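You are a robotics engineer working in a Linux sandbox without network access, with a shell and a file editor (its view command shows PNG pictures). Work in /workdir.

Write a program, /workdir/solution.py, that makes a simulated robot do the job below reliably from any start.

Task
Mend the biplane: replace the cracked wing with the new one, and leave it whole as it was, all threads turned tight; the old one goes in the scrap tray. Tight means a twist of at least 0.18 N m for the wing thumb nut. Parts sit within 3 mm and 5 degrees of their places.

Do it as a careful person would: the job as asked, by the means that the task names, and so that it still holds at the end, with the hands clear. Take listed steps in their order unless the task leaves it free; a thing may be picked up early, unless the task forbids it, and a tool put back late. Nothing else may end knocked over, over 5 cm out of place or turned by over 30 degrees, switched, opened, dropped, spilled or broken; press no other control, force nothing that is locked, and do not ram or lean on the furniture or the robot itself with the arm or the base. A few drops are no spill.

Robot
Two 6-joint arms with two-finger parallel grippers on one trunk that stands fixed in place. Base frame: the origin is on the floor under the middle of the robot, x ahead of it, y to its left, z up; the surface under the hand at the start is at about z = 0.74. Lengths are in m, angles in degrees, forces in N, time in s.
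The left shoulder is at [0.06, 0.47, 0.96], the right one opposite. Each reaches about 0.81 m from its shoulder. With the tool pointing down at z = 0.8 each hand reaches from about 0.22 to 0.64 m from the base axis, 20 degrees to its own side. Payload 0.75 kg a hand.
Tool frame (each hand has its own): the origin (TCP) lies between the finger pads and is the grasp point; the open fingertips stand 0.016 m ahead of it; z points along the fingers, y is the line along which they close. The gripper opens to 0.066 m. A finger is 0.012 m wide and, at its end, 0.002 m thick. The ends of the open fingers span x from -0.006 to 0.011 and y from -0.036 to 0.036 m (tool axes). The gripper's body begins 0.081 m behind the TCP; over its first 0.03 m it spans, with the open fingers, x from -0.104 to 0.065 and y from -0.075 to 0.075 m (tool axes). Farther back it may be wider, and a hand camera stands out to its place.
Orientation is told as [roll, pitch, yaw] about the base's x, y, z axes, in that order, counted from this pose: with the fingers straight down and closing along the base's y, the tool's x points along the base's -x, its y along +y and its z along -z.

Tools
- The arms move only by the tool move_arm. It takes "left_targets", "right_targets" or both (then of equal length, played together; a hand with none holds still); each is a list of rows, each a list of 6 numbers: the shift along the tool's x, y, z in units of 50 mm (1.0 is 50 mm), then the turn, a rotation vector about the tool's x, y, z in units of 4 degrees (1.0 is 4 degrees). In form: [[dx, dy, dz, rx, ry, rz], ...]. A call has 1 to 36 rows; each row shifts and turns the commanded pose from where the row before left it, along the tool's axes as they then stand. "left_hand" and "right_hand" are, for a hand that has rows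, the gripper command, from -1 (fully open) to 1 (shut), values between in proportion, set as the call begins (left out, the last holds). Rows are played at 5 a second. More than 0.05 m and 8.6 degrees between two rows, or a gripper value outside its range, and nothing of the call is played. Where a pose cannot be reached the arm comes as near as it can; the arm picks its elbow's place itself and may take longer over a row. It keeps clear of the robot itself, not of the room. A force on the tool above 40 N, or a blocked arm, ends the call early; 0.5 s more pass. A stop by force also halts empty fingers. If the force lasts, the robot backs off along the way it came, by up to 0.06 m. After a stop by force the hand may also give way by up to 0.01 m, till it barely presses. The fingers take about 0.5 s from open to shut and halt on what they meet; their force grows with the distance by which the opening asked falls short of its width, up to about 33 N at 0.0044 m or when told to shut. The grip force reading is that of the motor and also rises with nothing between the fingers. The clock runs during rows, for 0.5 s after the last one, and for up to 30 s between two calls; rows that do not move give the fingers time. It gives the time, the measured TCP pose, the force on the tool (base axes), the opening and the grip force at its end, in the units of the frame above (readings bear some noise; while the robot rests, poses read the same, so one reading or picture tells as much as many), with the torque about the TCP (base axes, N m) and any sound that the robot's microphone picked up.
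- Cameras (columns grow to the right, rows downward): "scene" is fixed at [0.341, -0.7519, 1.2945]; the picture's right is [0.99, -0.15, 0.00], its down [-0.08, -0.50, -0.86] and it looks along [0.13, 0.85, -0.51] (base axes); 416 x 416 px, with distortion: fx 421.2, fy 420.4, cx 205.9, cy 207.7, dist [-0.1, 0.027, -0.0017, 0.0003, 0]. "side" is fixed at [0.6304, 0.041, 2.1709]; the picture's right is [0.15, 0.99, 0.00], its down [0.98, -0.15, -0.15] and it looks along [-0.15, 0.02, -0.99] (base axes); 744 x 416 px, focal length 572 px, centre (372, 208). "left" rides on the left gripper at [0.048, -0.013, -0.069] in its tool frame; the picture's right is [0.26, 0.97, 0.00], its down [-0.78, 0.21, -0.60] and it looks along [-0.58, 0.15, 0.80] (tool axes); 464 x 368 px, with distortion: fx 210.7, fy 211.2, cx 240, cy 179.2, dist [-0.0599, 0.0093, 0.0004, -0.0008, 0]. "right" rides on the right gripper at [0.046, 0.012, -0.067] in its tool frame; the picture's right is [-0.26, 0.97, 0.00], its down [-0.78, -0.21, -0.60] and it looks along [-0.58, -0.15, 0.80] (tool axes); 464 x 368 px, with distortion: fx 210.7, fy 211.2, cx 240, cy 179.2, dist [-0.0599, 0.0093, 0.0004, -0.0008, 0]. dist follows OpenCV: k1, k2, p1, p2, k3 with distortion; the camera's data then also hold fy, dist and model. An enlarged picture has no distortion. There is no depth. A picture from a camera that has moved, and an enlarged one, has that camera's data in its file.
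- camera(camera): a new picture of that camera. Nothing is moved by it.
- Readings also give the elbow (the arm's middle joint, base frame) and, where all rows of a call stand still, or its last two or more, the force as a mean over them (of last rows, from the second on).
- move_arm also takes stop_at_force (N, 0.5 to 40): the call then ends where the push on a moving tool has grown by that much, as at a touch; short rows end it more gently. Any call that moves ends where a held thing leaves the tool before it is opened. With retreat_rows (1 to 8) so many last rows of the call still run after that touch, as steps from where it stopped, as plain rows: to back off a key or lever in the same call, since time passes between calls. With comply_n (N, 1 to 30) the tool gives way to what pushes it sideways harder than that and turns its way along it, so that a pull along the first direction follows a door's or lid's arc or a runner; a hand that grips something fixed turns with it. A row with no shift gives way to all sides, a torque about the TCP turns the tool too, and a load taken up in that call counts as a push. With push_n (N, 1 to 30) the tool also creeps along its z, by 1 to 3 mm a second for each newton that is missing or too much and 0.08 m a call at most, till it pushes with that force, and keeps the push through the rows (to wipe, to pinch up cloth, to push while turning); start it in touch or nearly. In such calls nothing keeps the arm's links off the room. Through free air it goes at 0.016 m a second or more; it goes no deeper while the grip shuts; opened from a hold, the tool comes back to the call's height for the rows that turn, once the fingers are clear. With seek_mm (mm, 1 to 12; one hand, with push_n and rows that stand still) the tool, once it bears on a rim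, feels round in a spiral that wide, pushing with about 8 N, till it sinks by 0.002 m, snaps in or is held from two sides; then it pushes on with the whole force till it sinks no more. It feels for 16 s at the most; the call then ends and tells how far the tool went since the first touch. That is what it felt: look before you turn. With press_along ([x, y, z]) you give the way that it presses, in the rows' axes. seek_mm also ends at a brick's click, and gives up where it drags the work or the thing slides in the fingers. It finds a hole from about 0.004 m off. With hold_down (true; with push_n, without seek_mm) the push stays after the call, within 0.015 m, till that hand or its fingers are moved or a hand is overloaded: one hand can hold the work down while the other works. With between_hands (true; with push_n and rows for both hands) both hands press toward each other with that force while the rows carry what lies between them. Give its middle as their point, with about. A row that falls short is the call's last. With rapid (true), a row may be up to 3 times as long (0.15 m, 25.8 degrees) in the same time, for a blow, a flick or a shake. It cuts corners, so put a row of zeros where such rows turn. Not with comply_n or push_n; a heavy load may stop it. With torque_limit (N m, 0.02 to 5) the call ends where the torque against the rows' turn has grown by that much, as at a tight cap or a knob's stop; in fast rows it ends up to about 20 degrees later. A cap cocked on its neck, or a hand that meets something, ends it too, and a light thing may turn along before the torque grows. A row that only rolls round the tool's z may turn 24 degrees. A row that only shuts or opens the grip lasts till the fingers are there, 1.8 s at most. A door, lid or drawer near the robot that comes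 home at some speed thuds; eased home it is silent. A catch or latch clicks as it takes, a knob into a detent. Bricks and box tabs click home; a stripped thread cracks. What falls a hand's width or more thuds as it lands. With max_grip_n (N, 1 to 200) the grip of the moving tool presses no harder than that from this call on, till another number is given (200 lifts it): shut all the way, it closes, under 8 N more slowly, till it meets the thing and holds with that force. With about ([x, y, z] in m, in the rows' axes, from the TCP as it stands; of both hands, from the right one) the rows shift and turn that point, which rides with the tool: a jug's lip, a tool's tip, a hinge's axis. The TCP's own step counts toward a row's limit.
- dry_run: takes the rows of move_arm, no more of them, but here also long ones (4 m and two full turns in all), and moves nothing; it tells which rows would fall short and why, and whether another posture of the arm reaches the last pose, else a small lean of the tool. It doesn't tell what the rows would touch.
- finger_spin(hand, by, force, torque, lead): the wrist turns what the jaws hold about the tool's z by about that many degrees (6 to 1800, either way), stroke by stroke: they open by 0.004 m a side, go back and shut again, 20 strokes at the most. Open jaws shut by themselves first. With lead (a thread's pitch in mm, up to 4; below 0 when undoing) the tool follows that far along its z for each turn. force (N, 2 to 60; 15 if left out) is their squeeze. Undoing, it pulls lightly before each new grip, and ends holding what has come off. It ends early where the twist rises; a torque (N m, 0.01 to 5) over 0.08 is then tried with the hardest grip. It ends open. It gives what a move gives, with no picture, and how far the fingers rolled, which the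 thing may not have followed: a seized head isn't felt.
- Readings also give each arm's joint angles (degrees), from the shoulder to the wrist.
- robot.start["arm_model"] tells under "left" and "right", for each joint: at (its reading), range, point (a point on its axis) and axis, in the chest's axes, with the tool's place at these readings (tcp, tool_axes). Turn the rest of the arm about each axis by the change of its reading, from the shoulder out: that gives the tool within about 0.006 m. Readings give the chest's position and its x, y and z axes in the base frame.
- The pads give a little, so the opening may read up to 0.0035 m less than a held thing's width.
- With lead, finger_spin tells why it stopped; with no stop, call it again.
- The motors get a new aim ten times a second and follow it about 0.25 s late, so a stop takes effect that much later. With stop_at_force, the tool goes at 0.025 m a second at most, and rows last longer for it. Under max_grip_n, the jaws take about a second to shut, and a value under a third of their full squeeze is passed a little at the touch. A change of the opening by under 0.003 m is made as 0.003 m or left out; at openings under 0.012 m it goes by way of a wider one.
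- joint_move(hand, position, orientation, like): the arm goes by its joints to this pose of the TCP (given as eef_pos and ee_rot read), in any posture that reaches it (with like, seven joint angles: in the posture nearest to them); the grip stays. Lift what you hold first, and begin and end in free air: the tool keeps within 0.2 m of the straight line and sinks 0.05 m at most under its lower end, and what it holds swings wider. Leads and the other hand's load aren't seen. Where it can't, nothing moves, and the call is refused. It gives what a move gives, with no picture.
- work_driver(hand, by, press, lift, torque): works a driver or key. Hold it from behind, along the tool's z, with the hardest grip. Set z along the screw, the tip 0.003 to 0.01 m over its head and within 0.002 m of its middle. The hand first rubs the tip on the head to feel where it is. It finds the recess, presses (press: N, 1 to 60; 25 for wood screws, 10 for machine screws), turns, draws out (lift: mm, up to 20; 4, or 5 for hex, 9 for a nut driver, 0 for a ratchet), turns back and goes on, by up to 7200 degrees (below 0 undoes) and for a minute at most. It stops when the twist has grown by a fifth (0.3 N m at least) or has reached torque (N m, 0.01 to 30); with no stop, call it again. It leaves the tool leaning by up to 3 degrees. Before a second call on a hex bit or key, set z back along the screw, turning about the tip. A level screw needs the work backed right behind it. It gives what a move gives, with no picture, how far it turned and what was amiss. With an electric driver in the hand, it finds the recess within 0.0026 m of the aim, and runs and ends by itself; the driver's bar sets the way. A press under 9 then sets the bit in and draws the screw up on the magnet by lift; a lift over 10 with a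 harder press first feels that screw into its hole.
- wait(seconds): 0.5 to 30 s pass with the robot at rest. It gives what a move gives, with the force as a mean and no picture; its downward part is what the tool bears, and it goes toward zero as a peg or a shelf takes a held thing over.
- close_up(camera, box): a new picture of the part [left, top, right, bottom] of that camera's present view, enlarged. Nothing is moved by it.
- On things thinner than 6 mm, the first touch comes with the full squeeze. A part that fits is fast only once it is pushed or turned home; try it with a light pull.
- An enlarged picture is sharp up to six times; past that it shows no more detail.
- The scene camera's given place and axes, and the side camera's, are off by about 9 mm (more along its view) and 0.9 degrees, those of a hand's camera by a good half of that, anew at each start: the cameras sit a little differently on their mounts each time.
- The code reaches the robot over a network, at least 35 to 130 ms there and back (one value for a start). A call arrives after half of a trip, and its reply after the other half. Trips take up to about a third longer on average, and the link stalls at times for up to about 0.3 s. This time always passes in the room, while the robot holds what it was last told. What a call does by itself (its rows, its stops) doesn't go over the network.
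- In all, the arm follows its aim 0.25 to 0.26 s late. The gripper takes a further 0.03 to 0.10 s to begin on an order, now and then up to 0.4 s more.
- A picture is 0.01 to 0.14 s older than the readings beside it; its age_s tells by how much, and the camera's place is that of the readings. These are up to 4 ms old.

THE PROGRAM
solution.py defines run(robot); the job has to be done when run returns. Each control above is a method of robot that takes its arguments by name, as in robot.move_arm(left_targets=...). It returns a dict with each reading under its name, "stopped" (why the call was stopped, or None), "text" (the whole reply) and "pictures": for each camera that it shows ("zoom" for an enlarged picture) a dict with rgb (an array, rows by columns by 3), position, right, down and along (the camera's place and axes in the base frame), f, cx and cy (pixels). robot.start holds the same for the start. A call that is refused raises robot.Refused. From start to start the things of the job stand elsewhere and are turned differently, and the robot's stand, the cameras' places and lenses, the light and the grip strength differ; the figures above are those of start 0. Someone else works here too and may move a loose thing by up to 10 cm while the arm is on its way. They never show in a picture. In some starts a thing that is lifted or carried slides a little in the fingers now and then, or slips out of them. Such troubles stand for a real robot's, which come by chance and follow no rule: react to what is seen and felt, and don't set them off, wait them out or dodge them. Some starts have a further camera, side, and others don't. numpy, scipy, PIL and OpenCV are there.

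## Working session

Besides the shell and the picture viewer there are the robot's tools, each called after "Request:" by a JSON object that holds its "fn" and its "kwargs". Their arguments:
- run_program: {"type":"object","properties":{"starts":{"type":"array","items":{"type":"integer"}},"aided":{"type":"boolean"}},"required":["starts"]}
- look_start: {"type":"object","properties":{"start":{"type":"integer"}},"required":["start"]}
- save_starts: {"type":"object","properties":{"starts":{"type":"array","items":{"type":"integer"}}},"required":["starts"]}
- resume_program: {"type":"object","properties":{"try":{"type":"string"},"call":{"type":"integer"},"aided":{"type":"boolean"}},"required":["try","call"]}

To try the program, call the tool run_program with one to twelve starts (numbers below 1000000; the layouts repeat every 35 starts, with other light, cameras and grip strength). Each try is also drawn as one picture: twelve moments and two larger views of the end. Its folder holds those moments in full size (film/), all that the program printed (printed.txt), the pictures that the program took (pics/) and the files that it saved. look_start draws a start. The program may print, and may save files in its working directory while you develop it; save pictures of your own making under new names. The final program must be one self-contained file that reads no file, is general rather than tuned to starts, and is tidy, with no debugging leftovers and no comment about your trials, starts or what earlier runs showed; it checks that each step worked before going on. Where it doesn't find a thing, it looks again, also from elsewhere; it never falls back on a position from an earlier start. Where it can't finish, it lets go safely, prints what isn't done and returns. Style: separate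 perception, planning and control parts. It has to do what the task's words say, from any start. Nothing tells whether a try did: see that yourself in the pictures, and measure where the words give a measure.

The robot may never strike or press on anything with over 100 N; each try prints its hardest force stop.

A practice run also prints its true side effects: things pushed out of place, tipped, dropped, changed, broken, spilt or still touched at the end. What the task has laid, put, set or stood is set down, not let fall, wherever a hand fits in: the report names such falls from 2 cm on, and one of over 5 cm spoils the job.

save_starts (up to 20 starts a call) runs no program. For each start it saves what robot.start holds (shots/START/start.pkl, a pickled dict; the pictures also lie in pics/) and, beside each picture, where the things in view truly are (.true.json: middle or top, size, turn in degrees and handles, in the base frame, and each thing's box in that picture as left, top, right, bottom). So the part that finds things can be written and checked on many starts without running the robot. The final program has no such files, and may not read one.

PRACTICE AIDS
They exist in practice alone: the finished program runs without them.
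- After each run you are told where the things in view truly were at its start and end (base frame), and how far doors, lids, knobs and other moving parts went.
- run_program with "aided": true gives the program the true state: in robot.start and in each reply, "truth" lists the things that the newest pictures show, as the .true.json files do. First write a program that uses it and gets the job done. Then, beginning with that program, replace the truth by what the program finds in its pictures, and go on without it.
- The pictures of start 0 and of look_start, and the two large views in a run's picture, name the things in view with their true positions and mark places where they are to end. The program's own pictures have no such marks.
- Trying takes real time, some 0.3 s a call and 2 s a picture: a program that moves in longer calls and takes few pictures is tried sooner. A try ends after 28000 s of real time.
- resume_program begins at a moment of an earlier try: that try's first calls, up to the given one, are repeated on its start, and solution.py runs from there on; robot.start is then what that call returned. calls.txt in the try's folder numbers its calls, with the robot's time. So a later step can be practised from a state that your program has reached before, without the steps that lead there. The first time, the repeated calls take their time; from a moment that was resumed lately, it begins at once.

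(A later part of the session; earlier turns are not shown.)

```bash
cd /workdir && cat src/m_work.py src/n_nut.py src/o_scrap.py
```

```text
# =============================================================================
# Control: handling the parts
# =============================================================================

MOST_PIVOT = 8.0
SIDESTEPS = [turn("z", yaw) @ shift(x=size * MM) @ turn("z", -yaw)
             for size, yaws in ((0.0, (0, 0)), (0.9, (0, 180, 90, 270)), (1.7, (45, 225, 135, 315))) for yaw in yaws]
TWISTS = [turn("z", yaw) for yaw in (0.0, 0.7, -0.7, 1.5, -1.5, 2.5, -2.5)]


class Handler:
    """Picks parts up, sets them down, and threads them on the stud."""

    def __init__(self, kit, scout, room):
        self.kit, self.scout, self.room = kit, scout, room
        self.eyes, self.world = scout.eyes, scout.world
        self.taken_from, self.misses = {}, {}

    def seats(self, part):
        """The poses that a part may have on the stud."""
        plane, wing = self.world.place(self.kit.plane), self.eyes.top_wing()
        guide = self.world.place(wing) if wing and part is self.kit.upper_wing else plane
        seat = flat(plane[0, 3], plane[1, 3], part.seat, yaw_of(guide) + 180 * (guide[:3, 0] @ plane[:3, 0] < 0))
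        keeps_its_way = part in (self.kit.cabin, self.kit.upper_wing)
        return [seat] if keeps_its_way else [seat @ turn("z", yaw) for yaw in turns_of(part.shape)]

    def approach(self, hand, part, hold):
        """Bring the open hand down to a part, measuring on the way; the function `hold` gives the grasp."""
        self.scout.clear_for(hand)
        over = self.world.place(part) @ hold()
        hand.travel(at_height(over, min(TRANSIT, over[2, 3] + 0.12)), TRANSIT)
        self.scout.check(hand, part)
        hand.travel(shift(z=0.025) @ self.world.place(part) @ hold(), TRANSIT)
        self.scout.check(hand, part)
        goal = self.world.place(part) @ hold()
        hand.ease(goal, step=0.01)
        hand.servo(lambda: goal, MM, twist=1.5, tries=6)

    def pick(self, hand, part, seats=()):
        hold = self.room.choose_grasp(hand, part, seats)
        self.approach(hand, part, lambda: hold)
        place = self.world.place(part)
        hand.grip(part, place)
        hand.load_pose = shift(y=-hand.load_pose[1, 3]) @ hand.load_pose
        self.taken_from[part] = None if part.carrier else place
        carrier, part.carrier = part.carrier, None
        self.world.forget(part)
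        if carrier:
            self.world.loosen(carrier, 0.003, 3.0)
        self.lift(hand, TRANSIT if carrier else hand.pose()[2, 3] + 0.02)
        self.eyes.sight_load(Snapshot(hand))

    def lift(self, hand, height):
        hand.ease(hand.within_reach(at_height(hand.pose(), height)), step=0.008)

    def put(self, hand, place, floor, within=None):
        """Set the held part down with its top at this pose, on a floor of this height, maybe `within` a thing."""
        part = hand.load
        if within:
            relative = inverse(self.world.place(within)) @ place
            hand.travel(shift(z=0.06) @ place @ inverse(hand.load_pose), TRANSIT)
            self.eyes.sight(Snapshot(hand), within)
            place = self.world.place(within) @ relative
        hand.travel(shift(z=0.02) @ place @ inverse(hand.load_pose), TRANSIT)
        self.eyes.sight_load(Snapshot(hand))
        goal = place @ inverse(hand.load_pose)
        goal = shift(z=max(floor - apply(goal, FINGERTIPS)[:, 2].min(), 0.0)) @ goal
        hand.ease(shift(z=-MM) @ goal)
        laid = hand.pose() @ hand.load_pose
        hand.let_go(part.width + 0.014)
        part.level = floor + part.height
        self.world.put(part, laid, 0.003, 3.0)
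        hand.move(hand.within_reach(shift(z=0.04) @ hand.pose()))
        hand.set_grip(OPEN)

    def park(self, hand):
        """Set the held part down where it came from, or on a free spot."""
        part, origin = hand.load, self.taken_from.pop(hand.load, None)
        if origin is None:
            self.room.reserve(hand, part, self.world.place(self.kit.plane)[:3, 3])
        spot = self.room.spots[part] if origin is None else origin
        spots = [spot @ turn("z", yaw) for yaw in turns_of(part.shape)]
        best = self.room.best_tool(hand, [spot @ inverse(hand.load_pose) for spot in spots], but=[part])
        self.put(hand, spots[best], spot[2, 3] - part.height)
        self.room.spots.pop(part, None)
        self.scout.check(hand, part)

    def unload(self, hand):
        """Empty the hand, and take it up clear of the work."""
        if hand.load and not hand.load.carrier:
            if hand.pose()[2, 3] < TRANSIT - 0.01:
                self.lift(hand, TRANSIT)
            self.park(hand)
        elif hand.load or hand.reading("width") < OPEN - 3 * MM:
            hand.press(hand.joints(), 0.0)
            hand.let_go()
        hand.rise(TRANSIT)

    def height_of_load(self, hand):
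        return (hand.pose() @ hand.load_pose)[2, 3]

    def line_up(self, hand, which, level, offset):
        """Bring the held part to where a dip takes its top to this level over the stud; tells whether it got there."""
        part = hand.load
        for count in range(5):
            self.scout.glance(hand, self.kit.plane)
            contact = at_height(self.seats(part)[which], level) @ offset @ inverse(hand.load_pose)
            mouth = apply(hand.load_pose, (0, 0, -part.bore))
            miss = apply(hand.before_dip(contact), mouth) - apply(hand.pose(), mouth)
            if count == 4 or count and norm(miss[:2]) < 0.65 * MM:
                trace("lined up", count, miss * 1000, np.degrees(hand.miss(contact)[3:]))  #DEV
                return norm(miss[:2]) < 1.5 * MM
            hand.servo(lambda: hand.before_dip(contact), 0.4 * MM, rise=1.5 * MM, twist=0.7, point=mouth)

    def dip_past(self, hand, level):
        """Dip till the top of the held part is well under this level; tells whether it got there."""
        part, before = hand.load, hand.load_pose
        depth = level - self.height_of_load(hand)
        for _ in range(3):
            hand.dip(5.5 * MM - depth)
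            self.eyes.sight_load(Snapshot(hand))
            last, depth = depth, level - self.height_of_load(hand)
            trace("dip", part.name, round(depth * 1000, 1), "off", apply(inverse(self.seats(part)[0]) @ hand.pose() @ hand.load_pose, (0, 0, -part.bore))[:2] * 1000, "pivot", round(tilt_of(hand.load_pose), 1), hand.reading("ft_force"))  #DEV
            if depth > 3 * MM or depth < last + 0.7 * MM or tilt_of(inverse(before) @ hand.load_pose) > 3.0:
                break
        return depth > 2.2 * MM

    def sink_past(self, hand, which, level, offsets):
        """Lower the held part past a level at which it may catch, trying these offsets in turn."""
        part, catch = hand.load, (hand.load, level)
        for _ in range(5):
            if tilt_of(hand.load_pose) > MOST_PIVOT and self.taken_from.get(part) is not None and self.misses.get(catch):
                raise Setback(f"the {part.name} has turned in the fingers")
            hand.ease(at_height(self.seats(part)[which], level + HOVER) @ inverse(hand.load_pose))
            if self.line_up(hand, which, level, offsets[self.misses.get(catch, 0) % len(offsets)]):
                probe(hand, part, "hover")  #DEV
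                if self.dip_past(hand, level):
                    return
                probe(hand, part, "blocked")  #DEV
                self.misses[catch] = self.misses.get(catch, 0) + 1
                self.world.loosen(self.kit.plane, 0.001, 1.0)
        raise Setback(f"the {part.name} does not go on")

    def thread_on(self, hand):
        """Get the hole of the held part over the stud's tip; tells which of its seats it is to take."""
        part, plane = hand.load, self.kit.plane
        self.scout.clear_for(hand)
        clear = STUD_TIP + part.height + 0.012
        tools = [at_height(seat, clear) @ inverse(hand.load_pose) for seat in self.seats(part)]
        which = self.room.best_tool(hand, tools, but=self.world.known)
        hand.travel(tools[which] @ hand.aside(0.06), TRANSIT)
        self.scout.check(hand, plane)
        hand.move(at_height(self.seats(part)[which], clear) @ inverse(hand.load_pose))
        self.scout.glance(hand, plane)
        self.sink_past(hand, which, STUD_TIP + part.bore, SIDESTEPS)
        return which

    def settle(self, hand, which):
        """Slide the held part down the stud; tells whether it got to its seat."""
        part = hand.load
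        for depth in (2 * MM, 4.5 * MM):
            hand.ease(shift(z=-depth) @ self.seats(part)[which] @ inverse(hand.load_pose), step=0.004)
            self.eyes.sight_load(Snapshot(hand))
            trace("seat", part.name, round((self.height_of_load(hand) - part.seat) * 1000, 1), hand.reading("ft_force"))  #DEV
            if self.height_of_load(hand) < part.seat + 1.5 * MM:
                return True
        return False

    def work_past_gate(self, hand, which):
        """Try the held part at slight turns where it has caught on its way down; tells whether it got to its seat."""
        part = hand.load
        probe(hand, part, "caught")  #DEV
        if self.height_of_load(hand) < part.gate - 3 * MM:
            return False
        self.world.loosen(self.kit.plane, 0.002, 2.0)
        try:
            self.sink_past(hand, which, part.gate, TWISTS)
        except Dropped:
            raise
        except Setback:
            return False
        return self.settle(hand, which)

    def mount(self, hand):
        """Thread the held part on the stud, and let go of it as far down as it goes."""
        part = hand.load
        which = self.thread_on(hand)
        seated = self.settle(hand, which) or self.work_past_gate(hand, which)
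        seat = self.seats(part)[which]
        hand.let_go()
        self.enter_mounted(part, seat)
        hand.move(hand.within_reach(shift(z=0.04) @ hand.pose()))
        if not seated or (self.eyes.rise_of(self.scout.check(hand, part), part) or 0.0) > 4 * MM:
            probe(hand, part, "unseated")  #DEV
            part.carrier = None
            raise Dropped(part, seat, "may not sit on its seat")
        probe(hand, part, "released")  #DEV

    def enter_mounted(self, part, seat):
        relative = inverse(self.world.place(self.kit.plane)) @ seat
        part.carrier, part.level = self.kit.plane, part.seat
        self.taken_from.pop(part, None)
        self.world.put(part, turn("z", yaw_of(relative)), 0.3 * MM, 2.0)
        self.world.loosen(self.kit.plane, 0.003, 3.0)


# =============================================================================
# Control: the thumb nut
# =============================================================================

PITCH = MM
ROLL_END = 162.0
TURNING_DEPTH = 8 * MM  # keeps the fingertips from rubbing on the wing
LIGHT_PRESS, DRAWING_PRESS, FIRM_PRESS = 6.0, 8.5, 10.5
BINDING, JUST_TIGHT, TIGHT, VERY_TIGHT = 0.14, 0.22, 0.245, 0.33  # N m as read, which takes in some friction of the wrist


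class NutWork:
    """Turns the thumb nut stroke by stroke, leaning on it so that the light plane does not turn along."""

    def __init__(self, handler):
        self.handler, self.scout, self.room = handler, handler.scout, handler.room
        self.kit, self.eyes, self.world, self.nut = handler.kit, handler.eyes, handler.world, handler.kit.nut
        self.on_thread = True

    def hold(self, hand, roll, depth):
        """The grasp on the nut that has the wrist at this roll."""
        hold = grasp(self.nut, depth=depth)
        return hold @ turn("z", roll - hand.wrist_roll(self.world.place(self.nut) @ hold))

    def stroke(self, hand, degrees, rate=23.5, **options):
        """Turn the held nut; tells whether it turned all the way."""
        start = hand.wrist_roll()
        complete = hand.roll(degrees, rate, **options)
        self.nut.level = np.clip(self.nut.level - PITCH * (hand.wrist_roll() - start) / 360, self.nut.seat, self.nut.gate)
        trace("stroke", round(hand.wrist_roll() - start), round(self.nut.level, 4), round(hand.twist(), 3), hand.reading("ft_force"), round(hand.pose()[2, 3], 4))  #DEV
        return complete

    def release(self, hand, width=OPEN):
        hand.press(hand.joints(), 0.0)
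        hand.let_go(width)

    def grip(self, hand, roll, depth=TURNING_DEPTH):
        """Take a new grip on the mounted nut, with the wrist at this roll."""
        if hand.load:
            self.release(hand, 0.045)
            hand.roll(roll - hand.wrist_roll())
            self.world.loosen(self.kit.plane, 0.001, 2.0)
            self.scout.check(hand, self.kit.plane)
            goal = self.world.place(self.nut) @ self.hold(hand, roll, depth)
            hand.servo(lambda: goal, MM, rise=1.5 * MM, twist=1.2, tries=8)
        else:
            self.handler.approach(hand, self.nut, lambda: self.hold(hand, roll, depth))
        hand.grip(self.nut, self.world.place(self.nut))

    def undo(self, hand):
        """Unscrew the nut; ends with it in the hand, clear of the stud."""
        nut, stuck = self.nut, True
        for _ in range(16):
            last_stroke = nut.level > nut.gate - 0.5 * PITCH
            self.grip(hand, ROLL_END, nut.depth - MM if last_stroke else TURNING_DEPTH)
            posture = hand.joints()
            if stuck:
                level = nut.level
                hand.press(posture, FIRM_PRESS)
                self.stroke(hand, -20.0, rate=3.0)
                stuck = hand.twist() < -BINDING
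                if stuck:
                    nut.level = level
                    continue
            if nut.level < nut.gate or self.on_thread:
                hand.press(posture, LIGHT_PRESS)
                self.stroke(hand, -ROLL_END - hand.wrist_roll(), torque_limit=0.15)
            if last_stroke and self.comes_off(hand):
                return
        raise Setback("the thumb nut does not come off")

    def comes_off(self, hand):
        """Lift the nut; if the plane comes along, set it down again."""
        nut = self.nut
        hand.press(hand.joints(), 0.0)
        start = hand.pose()
        hand.load_pose = inverse(start) @ self.world.place(nut)
        nut.carrier, self.on_thread = None, False
        self.world.forget(nut)
        hand.ease(shift(z=0.016) @ start, step=0.004)
        self.world.loosen(self.kit.plane, 0.002, 3.0)
        rise = self.eyes.rise_of(Snapshot(hand), self.kit.upper_wing)
        if rise is not None and abs(rise) < 5 * MM:
            return True
        nut.carrier, self.on_thread = self.kit.plane, True
        self.world.known.append(nut)
        hand.ease(start, step=0.004)
        return False

    def carry_plane(self, hand, target):
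        """Lift the plane a little by its tight nut, and set it down at this pose."""
        plane, start = self.kit.plane, self.world.place(self.nut)
        ends = start, target @ inverse(self.world.place(plane)) @ start
        outward = bearing(hand.outward(start[:3, 3])) - yaw_of(start)
        holds = [grasp(self.nut, outward, lean) for lean in range(0, -36, -5)]
        holds = [hold for hold in holds if all(hand.reaches(shift(z=0.03) @ end @ hold, margin=2.0) for end in ends)]
        if not holds:
            raise Setback("the plane is out of reach")
        self.handler.approach(hand, self.nut, lambda: holds[0])
        hand.grip(self.nut, self.world.place(self.nut))
        goal = target @ inverse(self.world.place(plane)) @ hand.pose()
        hand.move(shift(z=0.01) @ hand.pose(), step=0.004)
        hand.move(shift(z=0.01) @ goal, step=0.005)
        hand.ease(goal, step=0.003)
        hand.let_go()
        self.world.put(plane, target, 0.005, 5.0)
        hand.move(hand.within_reach(shift(z=0.03) @ hand.pose()))
        if not self.eyes.sight_plane(Snapshot(hand)):
            self.scout.find(plane, target, hand)

    def start_thread(self, hand):
        which = self.handler.thread_on(hand)
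        self.handler.enter_mounted(self.nut, self.handler.seats(self.nut)[which])
        self.nut.level = self.nut.gate

    def run_down(self, hand):
        """Turn the held nut as far as the wrist rolls; tells whether it met its seat."""
        near_seat = self.nut.level < self.nut.seat + 1.3 * PITCH
        hand.press(hand.joints(), FIRM_PRESS)
        return not self.stroke(hand, ROLL_END - hand.wrist_roll(), 5.0 if near_seat else 23.5, torque_limit=0.12)

    def rubs(self, hand):
        """Whether the fingertips have slid down to the wing, where their friction would pass for the nut's."""
        return hand.pose()[2, 3] - FINGERTIP < self.kit.upper_wing.seat + MM

    def draw_up(self, hand, force):
        """Turn on by small steps; gives the most twist that the nut took over three steps in a row."""
        hand.press(hand.joints(), force)
        twists, most = [], 0.0
        while most < VERY_TIGHT and len(twists) < 24 and sum(twist > BINDING for twist in twists) < 12:
            hand.roll(3.0)
            if self.rubs(hand) or hand.reading("width") < self.nut.width - 2.5 * MM:
                break
            twists.append(hand.twist())
            most = max(most, sum(twists[-3:]) / 3)
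        trace("draw up", force, round(most, 3), np.array(twists), hand.reading("ft_force"), hand.reading("finger_force"), hand.reading("width"), round(hand.pose()[2, 3], 4))  #DEV
        return most

    def tighten(self, hand):
        """Run the nut down, and draw it up till it takes the full twist also with a new grip."""
        plane, force, draws, heading = self.kit.plane, DRAWING_PRESS, [], None
        for stroke in range(16):
            if stroke or not hand.load:
                self.grip(hand, -ROLL_END)
            if draws and abs(wrap(yaw_of(self.world.place(plane)) - heading)) > 4.0:
                force += 3.0
            if not draws and not self.run_down(hand):
                continue
            if hand.wrist_roll() > ROLL_END - 75:
                self.grip(hand, 0.0)
            heading = yaw_of(self.world.place(plane))
            most = self.draw_up(hand, force)
            self.world.loosen(plane, 0.001, 8.0)
            if most > BINDING:
                draws.append(most)
            if most > JUST_TIGHT and self.nut.level > self.nut.seat + 2 * PITCH:
                self.undo(hand)
                raise Setback("the thumb nut bound before its seat")
            if len(draws) > 1 and max(draws) >= (TIGHT if len(draws) < 4 else JUST_TIGHT):
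                self.release(hand)
                self.nut.level = self.nut.seat
                hand.move(hand.within_reach(shift(z=0.04) @ hand.pose()))
                return
            if len(draws) == 5:
                break
        raise Setback("the thumb nut does not come tight")


# =============================================================================
# Control: passing the cracked wing to the other hand
# =============================================================================

MEETING_POINT = (0.36, 0.0, TABLE + 0.29)


def hand_over(giver, taker, eyes):
    """The giver holds the wing upright between the arms, and the taker grips it from its other face."""
    wing = giver.load
    hold = grasp(wing, 0.0 if giver.load_pose[0, 0] < 0 else 180.0, depth=2 * wing.height)
    giver.travel(down(*MEETING_POINT, 90 * giver.sign, 90) @ inverse(hold) @ inverse(giver.load_pose), LOOKOUT - 0.05)
    eyes.sight_load(Snapshot(giver))
    face = giver.pose() @ giver.load_pose @ shift(z=-wing.height) @ turn("x", 180)
    hold = hold @ shift(x=2 * wing.aside)
    taker.move(face @ hold @ shift(z=-0.11))
    try:
        face = sight_face(taker, eyes, wing, face, grid(0.04, 0.04, (-0.02, 0.02)))
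        taker.move(face @ hold @ shift(z=-0.04))
        face = sight_face(taker, eyes, wing, face, np.zeros((1, 3)))
        taker.ease(face @ hold, step=0.01)
        giver.play([STILL])
        taker.grip(wing, face)
    except Setback:
        taker.move(taker.pose() @ shift(z=-0.07))
        raise
    giver.let_go()
    giver.move(giver.pose() @ shift(z=-0.07))


def sight_face(hand, eyes, wing, face, shifts):
    """The pose of the wing in the other hand, searched for round these shifts of a guess."""
    shot = Snapshot(hand)
    shot.view.screen_off(shot.own_solids())
    for offset in sorted(shifts, key=norm):
        fit = eyes.fit_near(shot, wing.shape, inverse(shot.camera()) @ face @ shift(*offset), 0.024)
        if fit.good:
            trace("handover", fit.matched, round(fit.share, 2), to_vector(inverse(face) @ shot.camera() @ fit.placed) * S6)  #DEV
            return shot.camera() @ fit.placed
    raise Setback(f"the {hand.side} hand does not see the {wing.name}")
```

```bash
cd /workdir && cat src/p_salvage.py src/q_job.py src/z_dev.py
```

```text
# =============================================================================
# Control: finding a part that has fallen or been moved, and setting it upright
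# =============================================================================

LEAST_MATCH = 0.45


class Salvage:
    """Looks for a part from several sides, and turns it step by step till it lies ready for its usual grasp."""

    def __init__(self, handler):
        self.kit, self.scout, self.room = handler.kit, handler.scout, handler.room
        self.eyes, self.world, self.plans = handler.eyes, handler.world, Regrasp(handler.room)

    def snapshot(self, hand, point=None, size=0.0):
        """A snapshot in which the known things are measured anew; enlarged round a point if what is there is small."""
        shot = Snapshot(hand)
        for thing in self.world.known:
            if not thing.carrier:
                self.eyes.sight_any(shot, thing)
        if point is None:
            return shot
        seen = apply(inverse(shot.camera()), point)
        half = (size + 0.06) * shot.view.focal[0] / norm(seen)
        middle = np.clip(shot.view.project(seen), half, (shot.view.width - half, shot.view.height - half))
        return Snapshot(hand, np.r_[middle - half, middle + half]) if half < 120 else shot

    def circle(self, hand, point, size=None):
        """Snapshots of a point from three sides: close ones of a thing of this size, or else wide ones."""
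        self.scout.clear_for(hand)
        shots = []
        for roll in (-110.0, 0.0, 110.0):
            heading = bearing(hand.outward(point)) + roll
            back, height = (0.11, max(TRANSIT, point[2] + 0.11)) if size else (0.06, LOOKOUT)
            goal = hand.within_reach(flat(*point[:2], height, heading) @ down(-back, 0, 0, 0))
            if self.plans.clearances(hand, goal[None], OPEN, [])[0] < 0.015:
                goal = at_height(goal, LOOKOUT)
            hand.travel(goal, goal[2, 3])
            shots.append(self.snapshot(hand, point if size else None, size))
        return shots

    def surveys(self, hands, near):
        yield self.circle(hands[0], near)
        for hand in hands:
            yield self.scout.tour(hand)

    def look_closely(self, part, hands, point):
        """The traces of a part near a point, its pose, and the snapshots; None if it is not there."""
        hand = hands[0] if hands[0].radius(point) < 0.66 else self.scout.nearer_hand(shift(*point))
        shots = self.circle(hand, point, np.ptp(part.shape.patch) / 2)
        traces = Traces(part, self.world, shots)
        for guess in traces.guesses()[:2]:
            place = traces.refine(guess)
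            report_guess(self, traces, place)  #DEV
            if traces.match(place) > LEAST_MATCH:
                return traces, place, shots
        return None

    def find(self, part, hands, near):
        """Look round the last place of a part first, then all over the table."""
        tried = []
        for shots in self.surveys(hands, near):
            traces = Traces(part, self.world, shots)
            guesses = [guess for guess in traces.guesses() if traces.match(guess) > LEAST_MATCH / 2]
            for point in [apply(guess, traces.middle) for guess in guesses[:3]]:
                trace("candidate", point * 1000, [round(float(traces.match(g)), 2) for g in guesses])  #DEV
                if all(norm(point - other) > 0.04 for other in tried):
                    tried.append(point)
                    found = self.look_closely(part, hands, point)
                    if found:
                        return found
        raise Setback(f"the {part.name} is nowhere to be seen")

    def lies_ready(self, part, hands, place, shots):
        """Whether a part sits on the stud, or lies so that its usual grasp works; if so it is entered in the map."""
        if not self.eyes.enter_if_level(shots, part, place):
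            return False
        tools = np.array([self.world.place(part) @ grasp(part, flip) for flip in turns_of(part.shape)])
        for hand in hands if part is self.kit.old_wing else hands[:1]:
            gaps = self.plans.clearances(hand, shift(z=2 * MM) @ tools, OPEN, self.plans.solids(but=part))
            gaps = [gap for gap, tool in zip(gaps, tools) if hand.reaches(shift(z=0.03) @ tool, margin=3.0)]
            if part.carrier or gaps and min(gaps) > 3 * MM:
                return True
        self.world.forget(part)
        return False

    def take_up(self, hand, traces, place, hold, width):
        """Grip a part, following its traces on the way to it, and lift it; tells whether it lay as was thought."""
        self.scout.clear_for(hand)
        hand.set_grip(OPEN)
        for distance in (0.06, 0.025):
            hand.travel(place @ hold @ shift(z=-distance), TRANSIT)
            traces.add(Snapshot(hand), weight=0.15 / distance)
            hand.set_grip(width + PINCH_PLAY)
            before, place = place, traces.polish(place)
            trace("polish", difference(place, before) * S6, round(float(traces.match(place)), 2))  #DEV
            if traces.match(place) < LEAST_MATCH / 2 or norm(difference(place, before)[:3]) > 0.012:
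                return False
        hand.ease(place @ hold, step=0.008)
        hand.servo(lambda: place @ hold, MM, twist=2.0, tries=5)
        hand.grip(traces.part, place, width)
        trace("gripped", hand.reading("width"), hand.miss(place @ hold) * S6)  #DEV
        if not self.eyes.on_stud(place):
            hand.ease(hand.pose() @ shift(z=-0.03), step=0.008)
        hand.ease(hand.within_reach(at_height(hand.pose(), TRANSIT)), step=0.01)
        return True

    def set_down(self, hand, near, pull):
        """Set the held part on a free spot as nearly upright as may be; gives the place."""
        goal = self.plans.landing(hand, near, pull)
        hand.travel(shift(z=0.025) @ goal, TRANSIT)
        hand.ease(shift(z=-3 * MM) @ goal)
        trace("landed", hand.miss(goal) * S6, hand.reading("ft_force"))  #DEV
        place = hand.pose() @ hand.load_pose
        hand.let_go(hand.load_width + PINCH_PLAY)
        hand.ease(hand.within_reach(hand.pose() @ shift(z=-0.05)), step=0.008)
        hand.rise(TRANSIT)
        hand.set_grip(OPEN)
        return place

    def turn_up(self, hands, traces, place, passed_over):
        """Move a part to a free spot, within reach of the first hand and more upright; gives its new place."""
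        for hand in hands:
            for hold, width in islice(self.plans.grasps(hand, traces.part, place), passed_over, None):
                if not self.take_up(hand, traces, place, hold, width):
                    hand.rise(TRANSIT)
                    return place
                stays = hand is hands[0] or traces.part is self.kit.old_wing
                return self.set_down(hand, *((place[:3, 3], 0.02) if stays else (hands[0].arm.shoulder, 0.3)))
        raise Setback(f"the {traces.part.name} lies where the hands cannot get at it")

    def restore(self, part, hands, near):
        """Get a part back into the map, for the first of these hands to work with."""
        self.world.forget(part)
        part.carrier, failures = None, 0
        for _ in range(8):
            found = self.look_closely(part, hands, near) or self.find(part, hands, near)
            traces, place, shots = found
            if self.lies_ready(part, hands, place, shots):
                return
            try:
                near = apply(self.turn_up(hands, traces, place, 5 * failures), traces.middle)
            except Setback as trouble:
                print(f"Setback: {trouble}.")
                trace("SETBACK", trouble)  #DEV
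                failures += 1
                near = apply(trouble.last_place if isinstance(trouble, Dropped) else place, traces.middle)
                for hand in hands:
                    self.back_off(hand)
        raise Setback(f"the {part.name} cannot be set upright")

    def back_off(self, hand):
        if hand.load:
            self.set_down(hand, hand.pose()[:3, 3], 0.02)
        elif hand.pose()[2, 3] < TRANSIT - 0.01:
            hand.ease(hand.within_reach(hand.pose() @ shift(z=-0.04)), step=0.008)
            hand.rise(TRANSIT)
        if hand.reading("width") < OPEN - 3 * MM:
            hand.set_grip(OPEN)


# =============================================================================
# The job
# =============================================================================

ATTEMPTS = 6


class Job:
    def __init__(self, robot):
        self.link, self.kit = Link(robot), Kit()
        self.world = Map(self.kit.things)
        self.hands = [Hand(self.link, self.world, side) for side in SIDES]
        self.eyes = Eyes(self.kit, self.world)
        self.scout = Scout(self.hands, self.eyes)
        self.room = Room(self.world)
        self.handler = Handler(self.kit, self.scout, self.room)
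        self.nut_work, self.salvage = NutWork(self.handler), Salvage(self.handler)
        self.worker = self.helper = self.plane_home = None
        self.missing = {}

    def steps(self):
        kit = self.kit
        return [("find the things", self.survey),
                ("bring the plane within reach", self.draw_plane_near),
                ("take off the thumb nut", self.take_off_nut),
                ("take off the upper wing", lambda: self.take_off(kit.upper_wing)),
                ("take off the cabin", lambda: self.take_off(kit.cabin)),
                ("put the cracked wing in the scrap tray", self.scrap_old_wing),
                ("put on the new wing", lambda: self.put_on(kit.new_wing)),
                ("put on the cabin", lambda: self.put_on(kit.cabin)),
                ("put on the upper wing", lambda: self.put_on(kit.upper_wing)),
                ("put on and tighten the thumb nut", self.put_on_nut),
                ("put the plane back in its place", self.return_plane)]

    def survey(self):
        kit, world = self.kit, self.world
        shots = [shot for hand in self.hands[::-1] for shot in self.scout.tour(hand)]
        for part in kit.mounted():
            world.put(part, np.eye(4), 0.3 * MM, 2.0)
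            world.forget(part)
        for thing in (kit.new_wing, kit.plane):
            if not self.scout.search(thing, shots):
                raise Setback(f"the {thing.name} is nowhere to be seen")
        world.known += kit.mounted()
        if not any(self.eyes.locate(shot, kit.tray) for shot in shots) and not self.scout.search(kit.tray, shots):
            raise Setback("the scrap tray is nowhere to be seen")
        self.helper = self.scout.nearer_hand(world.place(kit.tray))
        self.worker, = (hand for hand in self.hands if hand is not self.helper)
        for shot in shots:
            for thing in (kit.new_wing, kit.plane, kit.tray):
                self.eyes.sight_any(shot, thing)
        self.scout.confirm(self.helper, kit.tray)
        for hand in self.hands:
            self.room.heights[hand] = self.eyes.table_heights([shot for shot in shots if shot.hand is hand])

    def draw_plane_near(self):
        self.scout.confirm(self.worker, self.kit.plane)
        place = self.world.place(self.kit.plane)
        if self.plane_home is None:
            self.plane_home = place
        excess = self.worker.radius(place[:3, 3]) - EASY_REACH
        if excess > 0.008:
            self.nut_work.carry_plane(self.worker, shift(*-excess * self.worker.outward(place[:3, 3])) @ place)
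            if self.worker.radius(self.world.place(self.kit.plane)[:3, 3]) > EASY_REACH + 0.012:
                raise Setback("the plane did not come along")

    def plane_is_home(self):
        way = inverse(self.plane_home) @ self.world.place(self.kit.plane)
        return norm(apply(way, PLANE_MIDDLE) - PLANE_MIDDLE) < 0.035 and abs(yaw_of(way)) < 20

    def return_plane(self):
        self.scout.confirm(self.worker, self.kit.plane)
        if not self.plane_is_home():
            self.nut_work.carry_plane(self.worker, self.plane_home)
            if not self.plane_is_home():
                raise Setback("the plane did not come along")

    def take_off_nut(self):
        kit = self.kit
        for part in (kit.upper_wing, kit.cabin):
            self.room.reserve(self.worker, part, self.world.place(kit.plane)[:3, 3])
        if kit.nut.carrier:
            self.nut_work.undo(self.worker)
        self.take_off(kit.nut)

    def take_off(self, part):
        if self.worker.load is not part and not self.is_clear_of_plane(part):
            self.handler.pick(self.worker, part)
            self.handler.taken_from[part] = None
        if self.worker.load is part:
            self.handler.park(self.worker)

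    def is_clear_of_plane(self, part):
        places = [self.world.place(thing)[:2, 3] for thing in (part, self.kit.plane)]
        return norm(places[0] - places[1]) > 0.17

    def is_scrapped(self):
        wing, tray = self.kit.old_wing, self.kit.tray
        corners = apply(inverse(self.world.place(tray)) @ self.world.place(wing), wing.shape.solids[0])
        return wing in self.world.known and (abs(corners[:, :2]) < tray.shape.patch.max(0)).all()

    def scrap_old_wing(self):
        wing, tray, hand = self.kit.old_wing, self.kit.tray, self.helper
        if not self.is_scrapped():
            if not hand.load and not self.worker.load:
                at_hand = not wing.carrier and self.scout.nearer_hand(self.world.place(wing)) is hand
                self.handler.pick(hand if at_hand else self.worker, wing)
            if self.worker.load:
                hand_over(self.worker, hand, self.eyes)
            self.handler.taken_from[wing] = None
            self.scout.confirm(hand, tray)
            places = [at_height(self.world.place(tray), TRAY_FLOOR + wing.height) @ turn("z", yaw) for yaw in (0, 180)]
            best = self.room.best_tool(hand, [place @ inverse(hand.load_pose) for place in places], but=[tray])
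            self.handler.put(hand, places[best], TRAY_FLOOR, within=tray)
        for thing in (tray, wing):
            self.scout.confirm(hand, thing)
        if not self.is_scrapped():
            raise Setback("the cracked wing does not lie in the scrap tray")

    def put_on(self, part):
        if part.carrier:
            return
        if self.worker.load is not part:
            self.handler.pick(self.worker, part, self.handler.seats(part))
        self.handler.mount(self.worker)

    def put_on_nut(self):
        nut = self.kit.nut
        if not nut.carrier:
            if self.worker.load is not nut:
                self.handler.pick(self.worker, nut)
            self.nut_work.start_thread(self.worker)
        self.nut_work.tighten(self.worker)

    def recover(self, setback):
        """Get ready to try a step again: empty the hands if need be, and find what is missing."""
        if isinstance(setback, Dropped) and not setback.thing.carrier:
            self.world.put(setback.thing, setback.last_place)
            self.world.forget(setback.thing)
            self.missing[setback.thing] = setback.last_place
        elif type(setback) is Lost:
            self.missing[setback.thing.carrier or setback.thing] = setback.last_place
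        for hand in self.hands:
            if type(setback) is not Lost or hand.load and (hand.load.carrier or setback.thing in self.kit.parts):
                self.handler.unload(hand)
        for thing, last_place in list(self.missing.items()):
            if thing in self.kit.parts:
                self.salvage.restore(thing, (self.worker, self.helper), last_place[:3, 3])
            elif thing is self.kit.tray:
                self.scout.find(thing, last_place, self.helper)
            else:
                self.find_plane(last_place)
            report_found(self, thing)  #DEV
            del self.missing[thing]

    def find_plane(self, last_place):
        """Find the plane after someone else has moved it, and take that as its place."""
        before = self.world.place(self.kit.plane)
        self.scout.find(self.kit.plane, last_place, self.worker)
        if self.plane_home is not None:
            self.plane_home = self.world.place(self.kit.plane) @ inverse(before) @ self.plane_home

    def attempt(self, step):
        setback = None
        for _ in range(ATTEMPTS):
            try:
                if setback:
                    self.recover(setback)
                return step()
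            except Setback as trouble:
                print(f"Setback: {trouble}.")
                trace("SETBACK", trouble, getattr(trouble, "last_place", np.eye(4))[:3, 3] * 1000)  #DEV
                setback = trouble
        raise setback

    def withdraw(self):
        """Set down what the hands hold, and take them clear of the work."""
        for hand in self.hands:
            for _ in range(ATTEMPTS):
                try:
                    self.handler.unload(hand)
                    self.scout.rest(hand)
                    break
                except Setback as trouble:
                    print(f"Setback: {trouble}.")

    def run(self):
        steps = self.steps()
        for number, (name, step) in enumerate(steps):
            if skip(self, number, name): continue  #DEV
            try:
                self.attempt(step)
            except Setback:
                print("Not done: " + "; ".join(name for name, _ in steps[number:]) + ".")
                break
        self.withdraw()


import pickle, sys, time, io, zlib, base64
np.set_printoptions(precision=2, suppress=True, linewidth=200)
S6=np.array([1000,1000,1000,57.3,57.3,57.3])
LOG = []; BASE=[0]; TRUTH = {}; FIRST=[0]; LAST=[99]; AIDED=[False]; BLOB=None
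OUT = open('out.txt', 'w')
def trace(*a): print(len(LOG)+BASE[0], *a, file=OUT, flush=True)
_call = Link.call
def _logged(self, name, **k):
    r = _call(self, name, **k)
    keep = dict(r) if name in('camera','close_up') else {a:b for a,b in r.items() if a!='pictures'}
    LOG.append((len(LOG) + 1+BASE[0], name, k, keep, {a: b for a, b in self.readings.items() if a != 'pictures'}))
    for t in r.get('truth') or []:
        if 'centre' in t: TRUTH[t['name']] = t
    x=extra(r) if name=='move_arm' else ''
    if any(w in x.lower() for w in('sound','heard','thud','click','crack')): trace('TEXT',x)
    return r
Link.call = _logged
NAMES={'biplane':'biplane fuselage','cabin':'red cabin block','thumb nut':'wing thumb nut'}
def truth(name):
    t = TRUTH[NAMES.get(name,name)]; return flat(t['centre'][0], t['centre'][1], t['foot_top_z'][1], t['yaw'])
def extra(r):
    return ' | '.join(l for l in r['text'].split('\n') if not l.startswith(('left_', 'right_', 'chest', 'time', 'left joints', 'right joints')))
def tt(*names): trace('   truth',[(n,TRUTH[n]['centre'],TRUTH[n]['yaw'],TRUTH[n]['tilt']) for n in names or TRUTH if n in TRUTH])
def probe(hand,part,tag):
    if not AIDED[0]: return
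    hand.link.picture(hand.side)
    t=TRUTH.get(NAMES.get(part.name,part.name));f=TRUTH.get('biplane fuselage')
    if t and f:
        F=flat(*f['centre'],f['yaw']);d=apply(inverse(F),t['centre'])*1000-(0,-33.6,0)
        trace('PROBE',tag,part.name,'off',d[:2].round(1),'z',t['foot_top_z'],'yaw',wrap(t['yaw']-f['yaw'],180),'tilt',t['tilt'],'plane',f['centre'],f['yaw'],f['tilt'])
class Dump(pickle.Pickler):
    def persistent_id(self,o):
        if isinstance(o,type) and globals().get(o.__name__) is o and o.__module__==Job.__module__: return o.__name__
        if o is self.robot: return 'robot'
        if isinstance(o,dict) and 'rgb' in o: return 'none'
class Load(pickle.Unpickler):
    def persistent_load(self,n): return self.robot if n=='robot' else None if n=='none' else globals()[n]
def skip(job,number,name):
    if number<FIRST[0] or number>LAST[0]: return True
    trace('=====',number,name,'t',job.link.readings['time'])
    save(job,number,number)
    return False
def report_found(job,thing):
    p=job.world.place(thing);t=TRUTH.get(NAMES.get(thing.name,thing.name),{})
    trace('FOUND',thing.name,p[:3,3]*1000,round(yaw_of(p)),round(tilt_of(p)),'truth',[t.get(k) for k in('centre','yaw','tilt','foot_top_z')])
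def report_guess(s,T,p):
    t=TRUTH.get(NAMES.get(T.part.name,T.part.name),{})
    trace('GUESS',T.part.name,'centre',(apply(p,(0,0,-T.part.height/2))*1000).round(),'yaw',round(yaw_of(p)),'tilt',round(np.degrees(np.arccos(p[2,2]))),'match',round(float(T.match(p)),2),'truth',[t.get(k) for k in('centre','yaw','tilt')])
    save(JOB[0],f'g{len(LOG)+BASE[0]}',99)
JOB=[None]
def save(job,tag,number):
    f=open(f'ck_{tag}.pkl','wb');pickle.dump((len(LOG)+BASE[0],number),f);d=Dump(f);d.robot=job.link.robot;d.dump((job,TRUTH));f.close()
def run(robot):
    AIDED[0]='truth' in robot.start
    for t in robot.start.get('truth', []):
        if 'centre' in t: TRUTH[t['name']] = t
    try:
        if BLOB:
            f=io.BytesIO(zlib.decompress(base64.b64decode(BLOB)));BASE[0],FIRST[0]=pickle.load(f);l=Load(f);l.robot=robot;job,T=l.load();job.link.readings=robot.start
            for k,v in T.items(): TRUTH.setdefault(k,v)
        else: job=Job(robot)
        JOB[0]=job
        if BLOB:
            for a,b in zip(job.kit.things,Kit().things): a.shape=b.shape;a.floors=getattr(b,'floors',None)
            job.salvage=Salvage(job.handler)
            for h in job.hands: h.load_width=h.load.width if h.load else 0.0
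        experiment(job)
    except Exception:
        import traceback; trace(traceback.format_exc()); print('EXC',traceback.format_exc().split('\n')[-2])
    finally: pickle.dump((robot.start, LOG), open('log.pkl', 'wb'))
```

Request:
{"fn": "resume_program", "kwargs": {"try": "035_start78", "call": 191, "aided": true}}

```text
start 78: the program ran to its end; ended at 606 s after 134 calls; force stops 1, the hardest at 40 N; side effects: none; picture: runs/038_start78/film.png
truly, at the start (base frame, m): biplane fuselage middle [0.374, 0.123, 0.799], turned -160.0 degrees; new wing middle [0.477, 0.371, 0.757], turned -61.0 degrees; red cabin block middle [0.362, 0.155, 0.822], turned -160.0 degrees; upper wing middle [0.362, 0.155, 0.822], turned -160.0 degrees; wing thumb nut middle [0.362, 0.155, 0.852], turned -160.0 degrees; cracked wing middle [0.362, 0.155, 0.801], turned -160.0 degrees; scrap tray top [0.5, -0.15, 0.744], turned -90.0 degrees; wing rest middle [0.477, 0.371, 0.747], turned -61.0 degrees; scrap tray middle [0.5, -0.15, 0.751], turned -90.0 degrees; leaflet middle [0.688, 0.255, 0.873], turned -98.0 degrees
truly, at the end (base frame, m): biplane fuselage middle [0.376, 0.126, 0.799], turned -157.0 degrees; new wing middle [0.477, 0.371, 0.757], turned -61.0 degrees; red cabin block middle [0.37, 0.342, 0.758], turned 180.0 degrees; upper wing middle [0.35, 0.52, 0.759], turned -121.0 degrees; wing thumb nut middle [0.418, 0.531, 0.746], turned 150.0 degrees; cracked wing middle [0.502, -0.149, 0.747], turned -90.0 degrees; scrap tray top [0.5, -0.15, 0.744], turned -90.0 degrees; wing rest middle [0.477, 0.371, 0.747], turned -61.0 degrees; leaflet middle [0.688, 0.255, 0.873], turned -98.0 degrees
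Setback: the thumb nut slipped out of the fingers.
Setback: the left hand was held up on its way.
Setback: the thumb nut lies where the hands cannot get at it.
Setback: the thumb nut lies where the hands cannot get at it.
Setback: the thumb nut lies where the hands cannot get at it.
Setback: the thumb nut lies where the hands cannot get at it.
Setback: the thumb nut lies where the hands cannot get at it.
Setback: the thumb nut lies where the hands cannot get at it.
Setback: the thumb nut lies where the hands cannot get at it.
```

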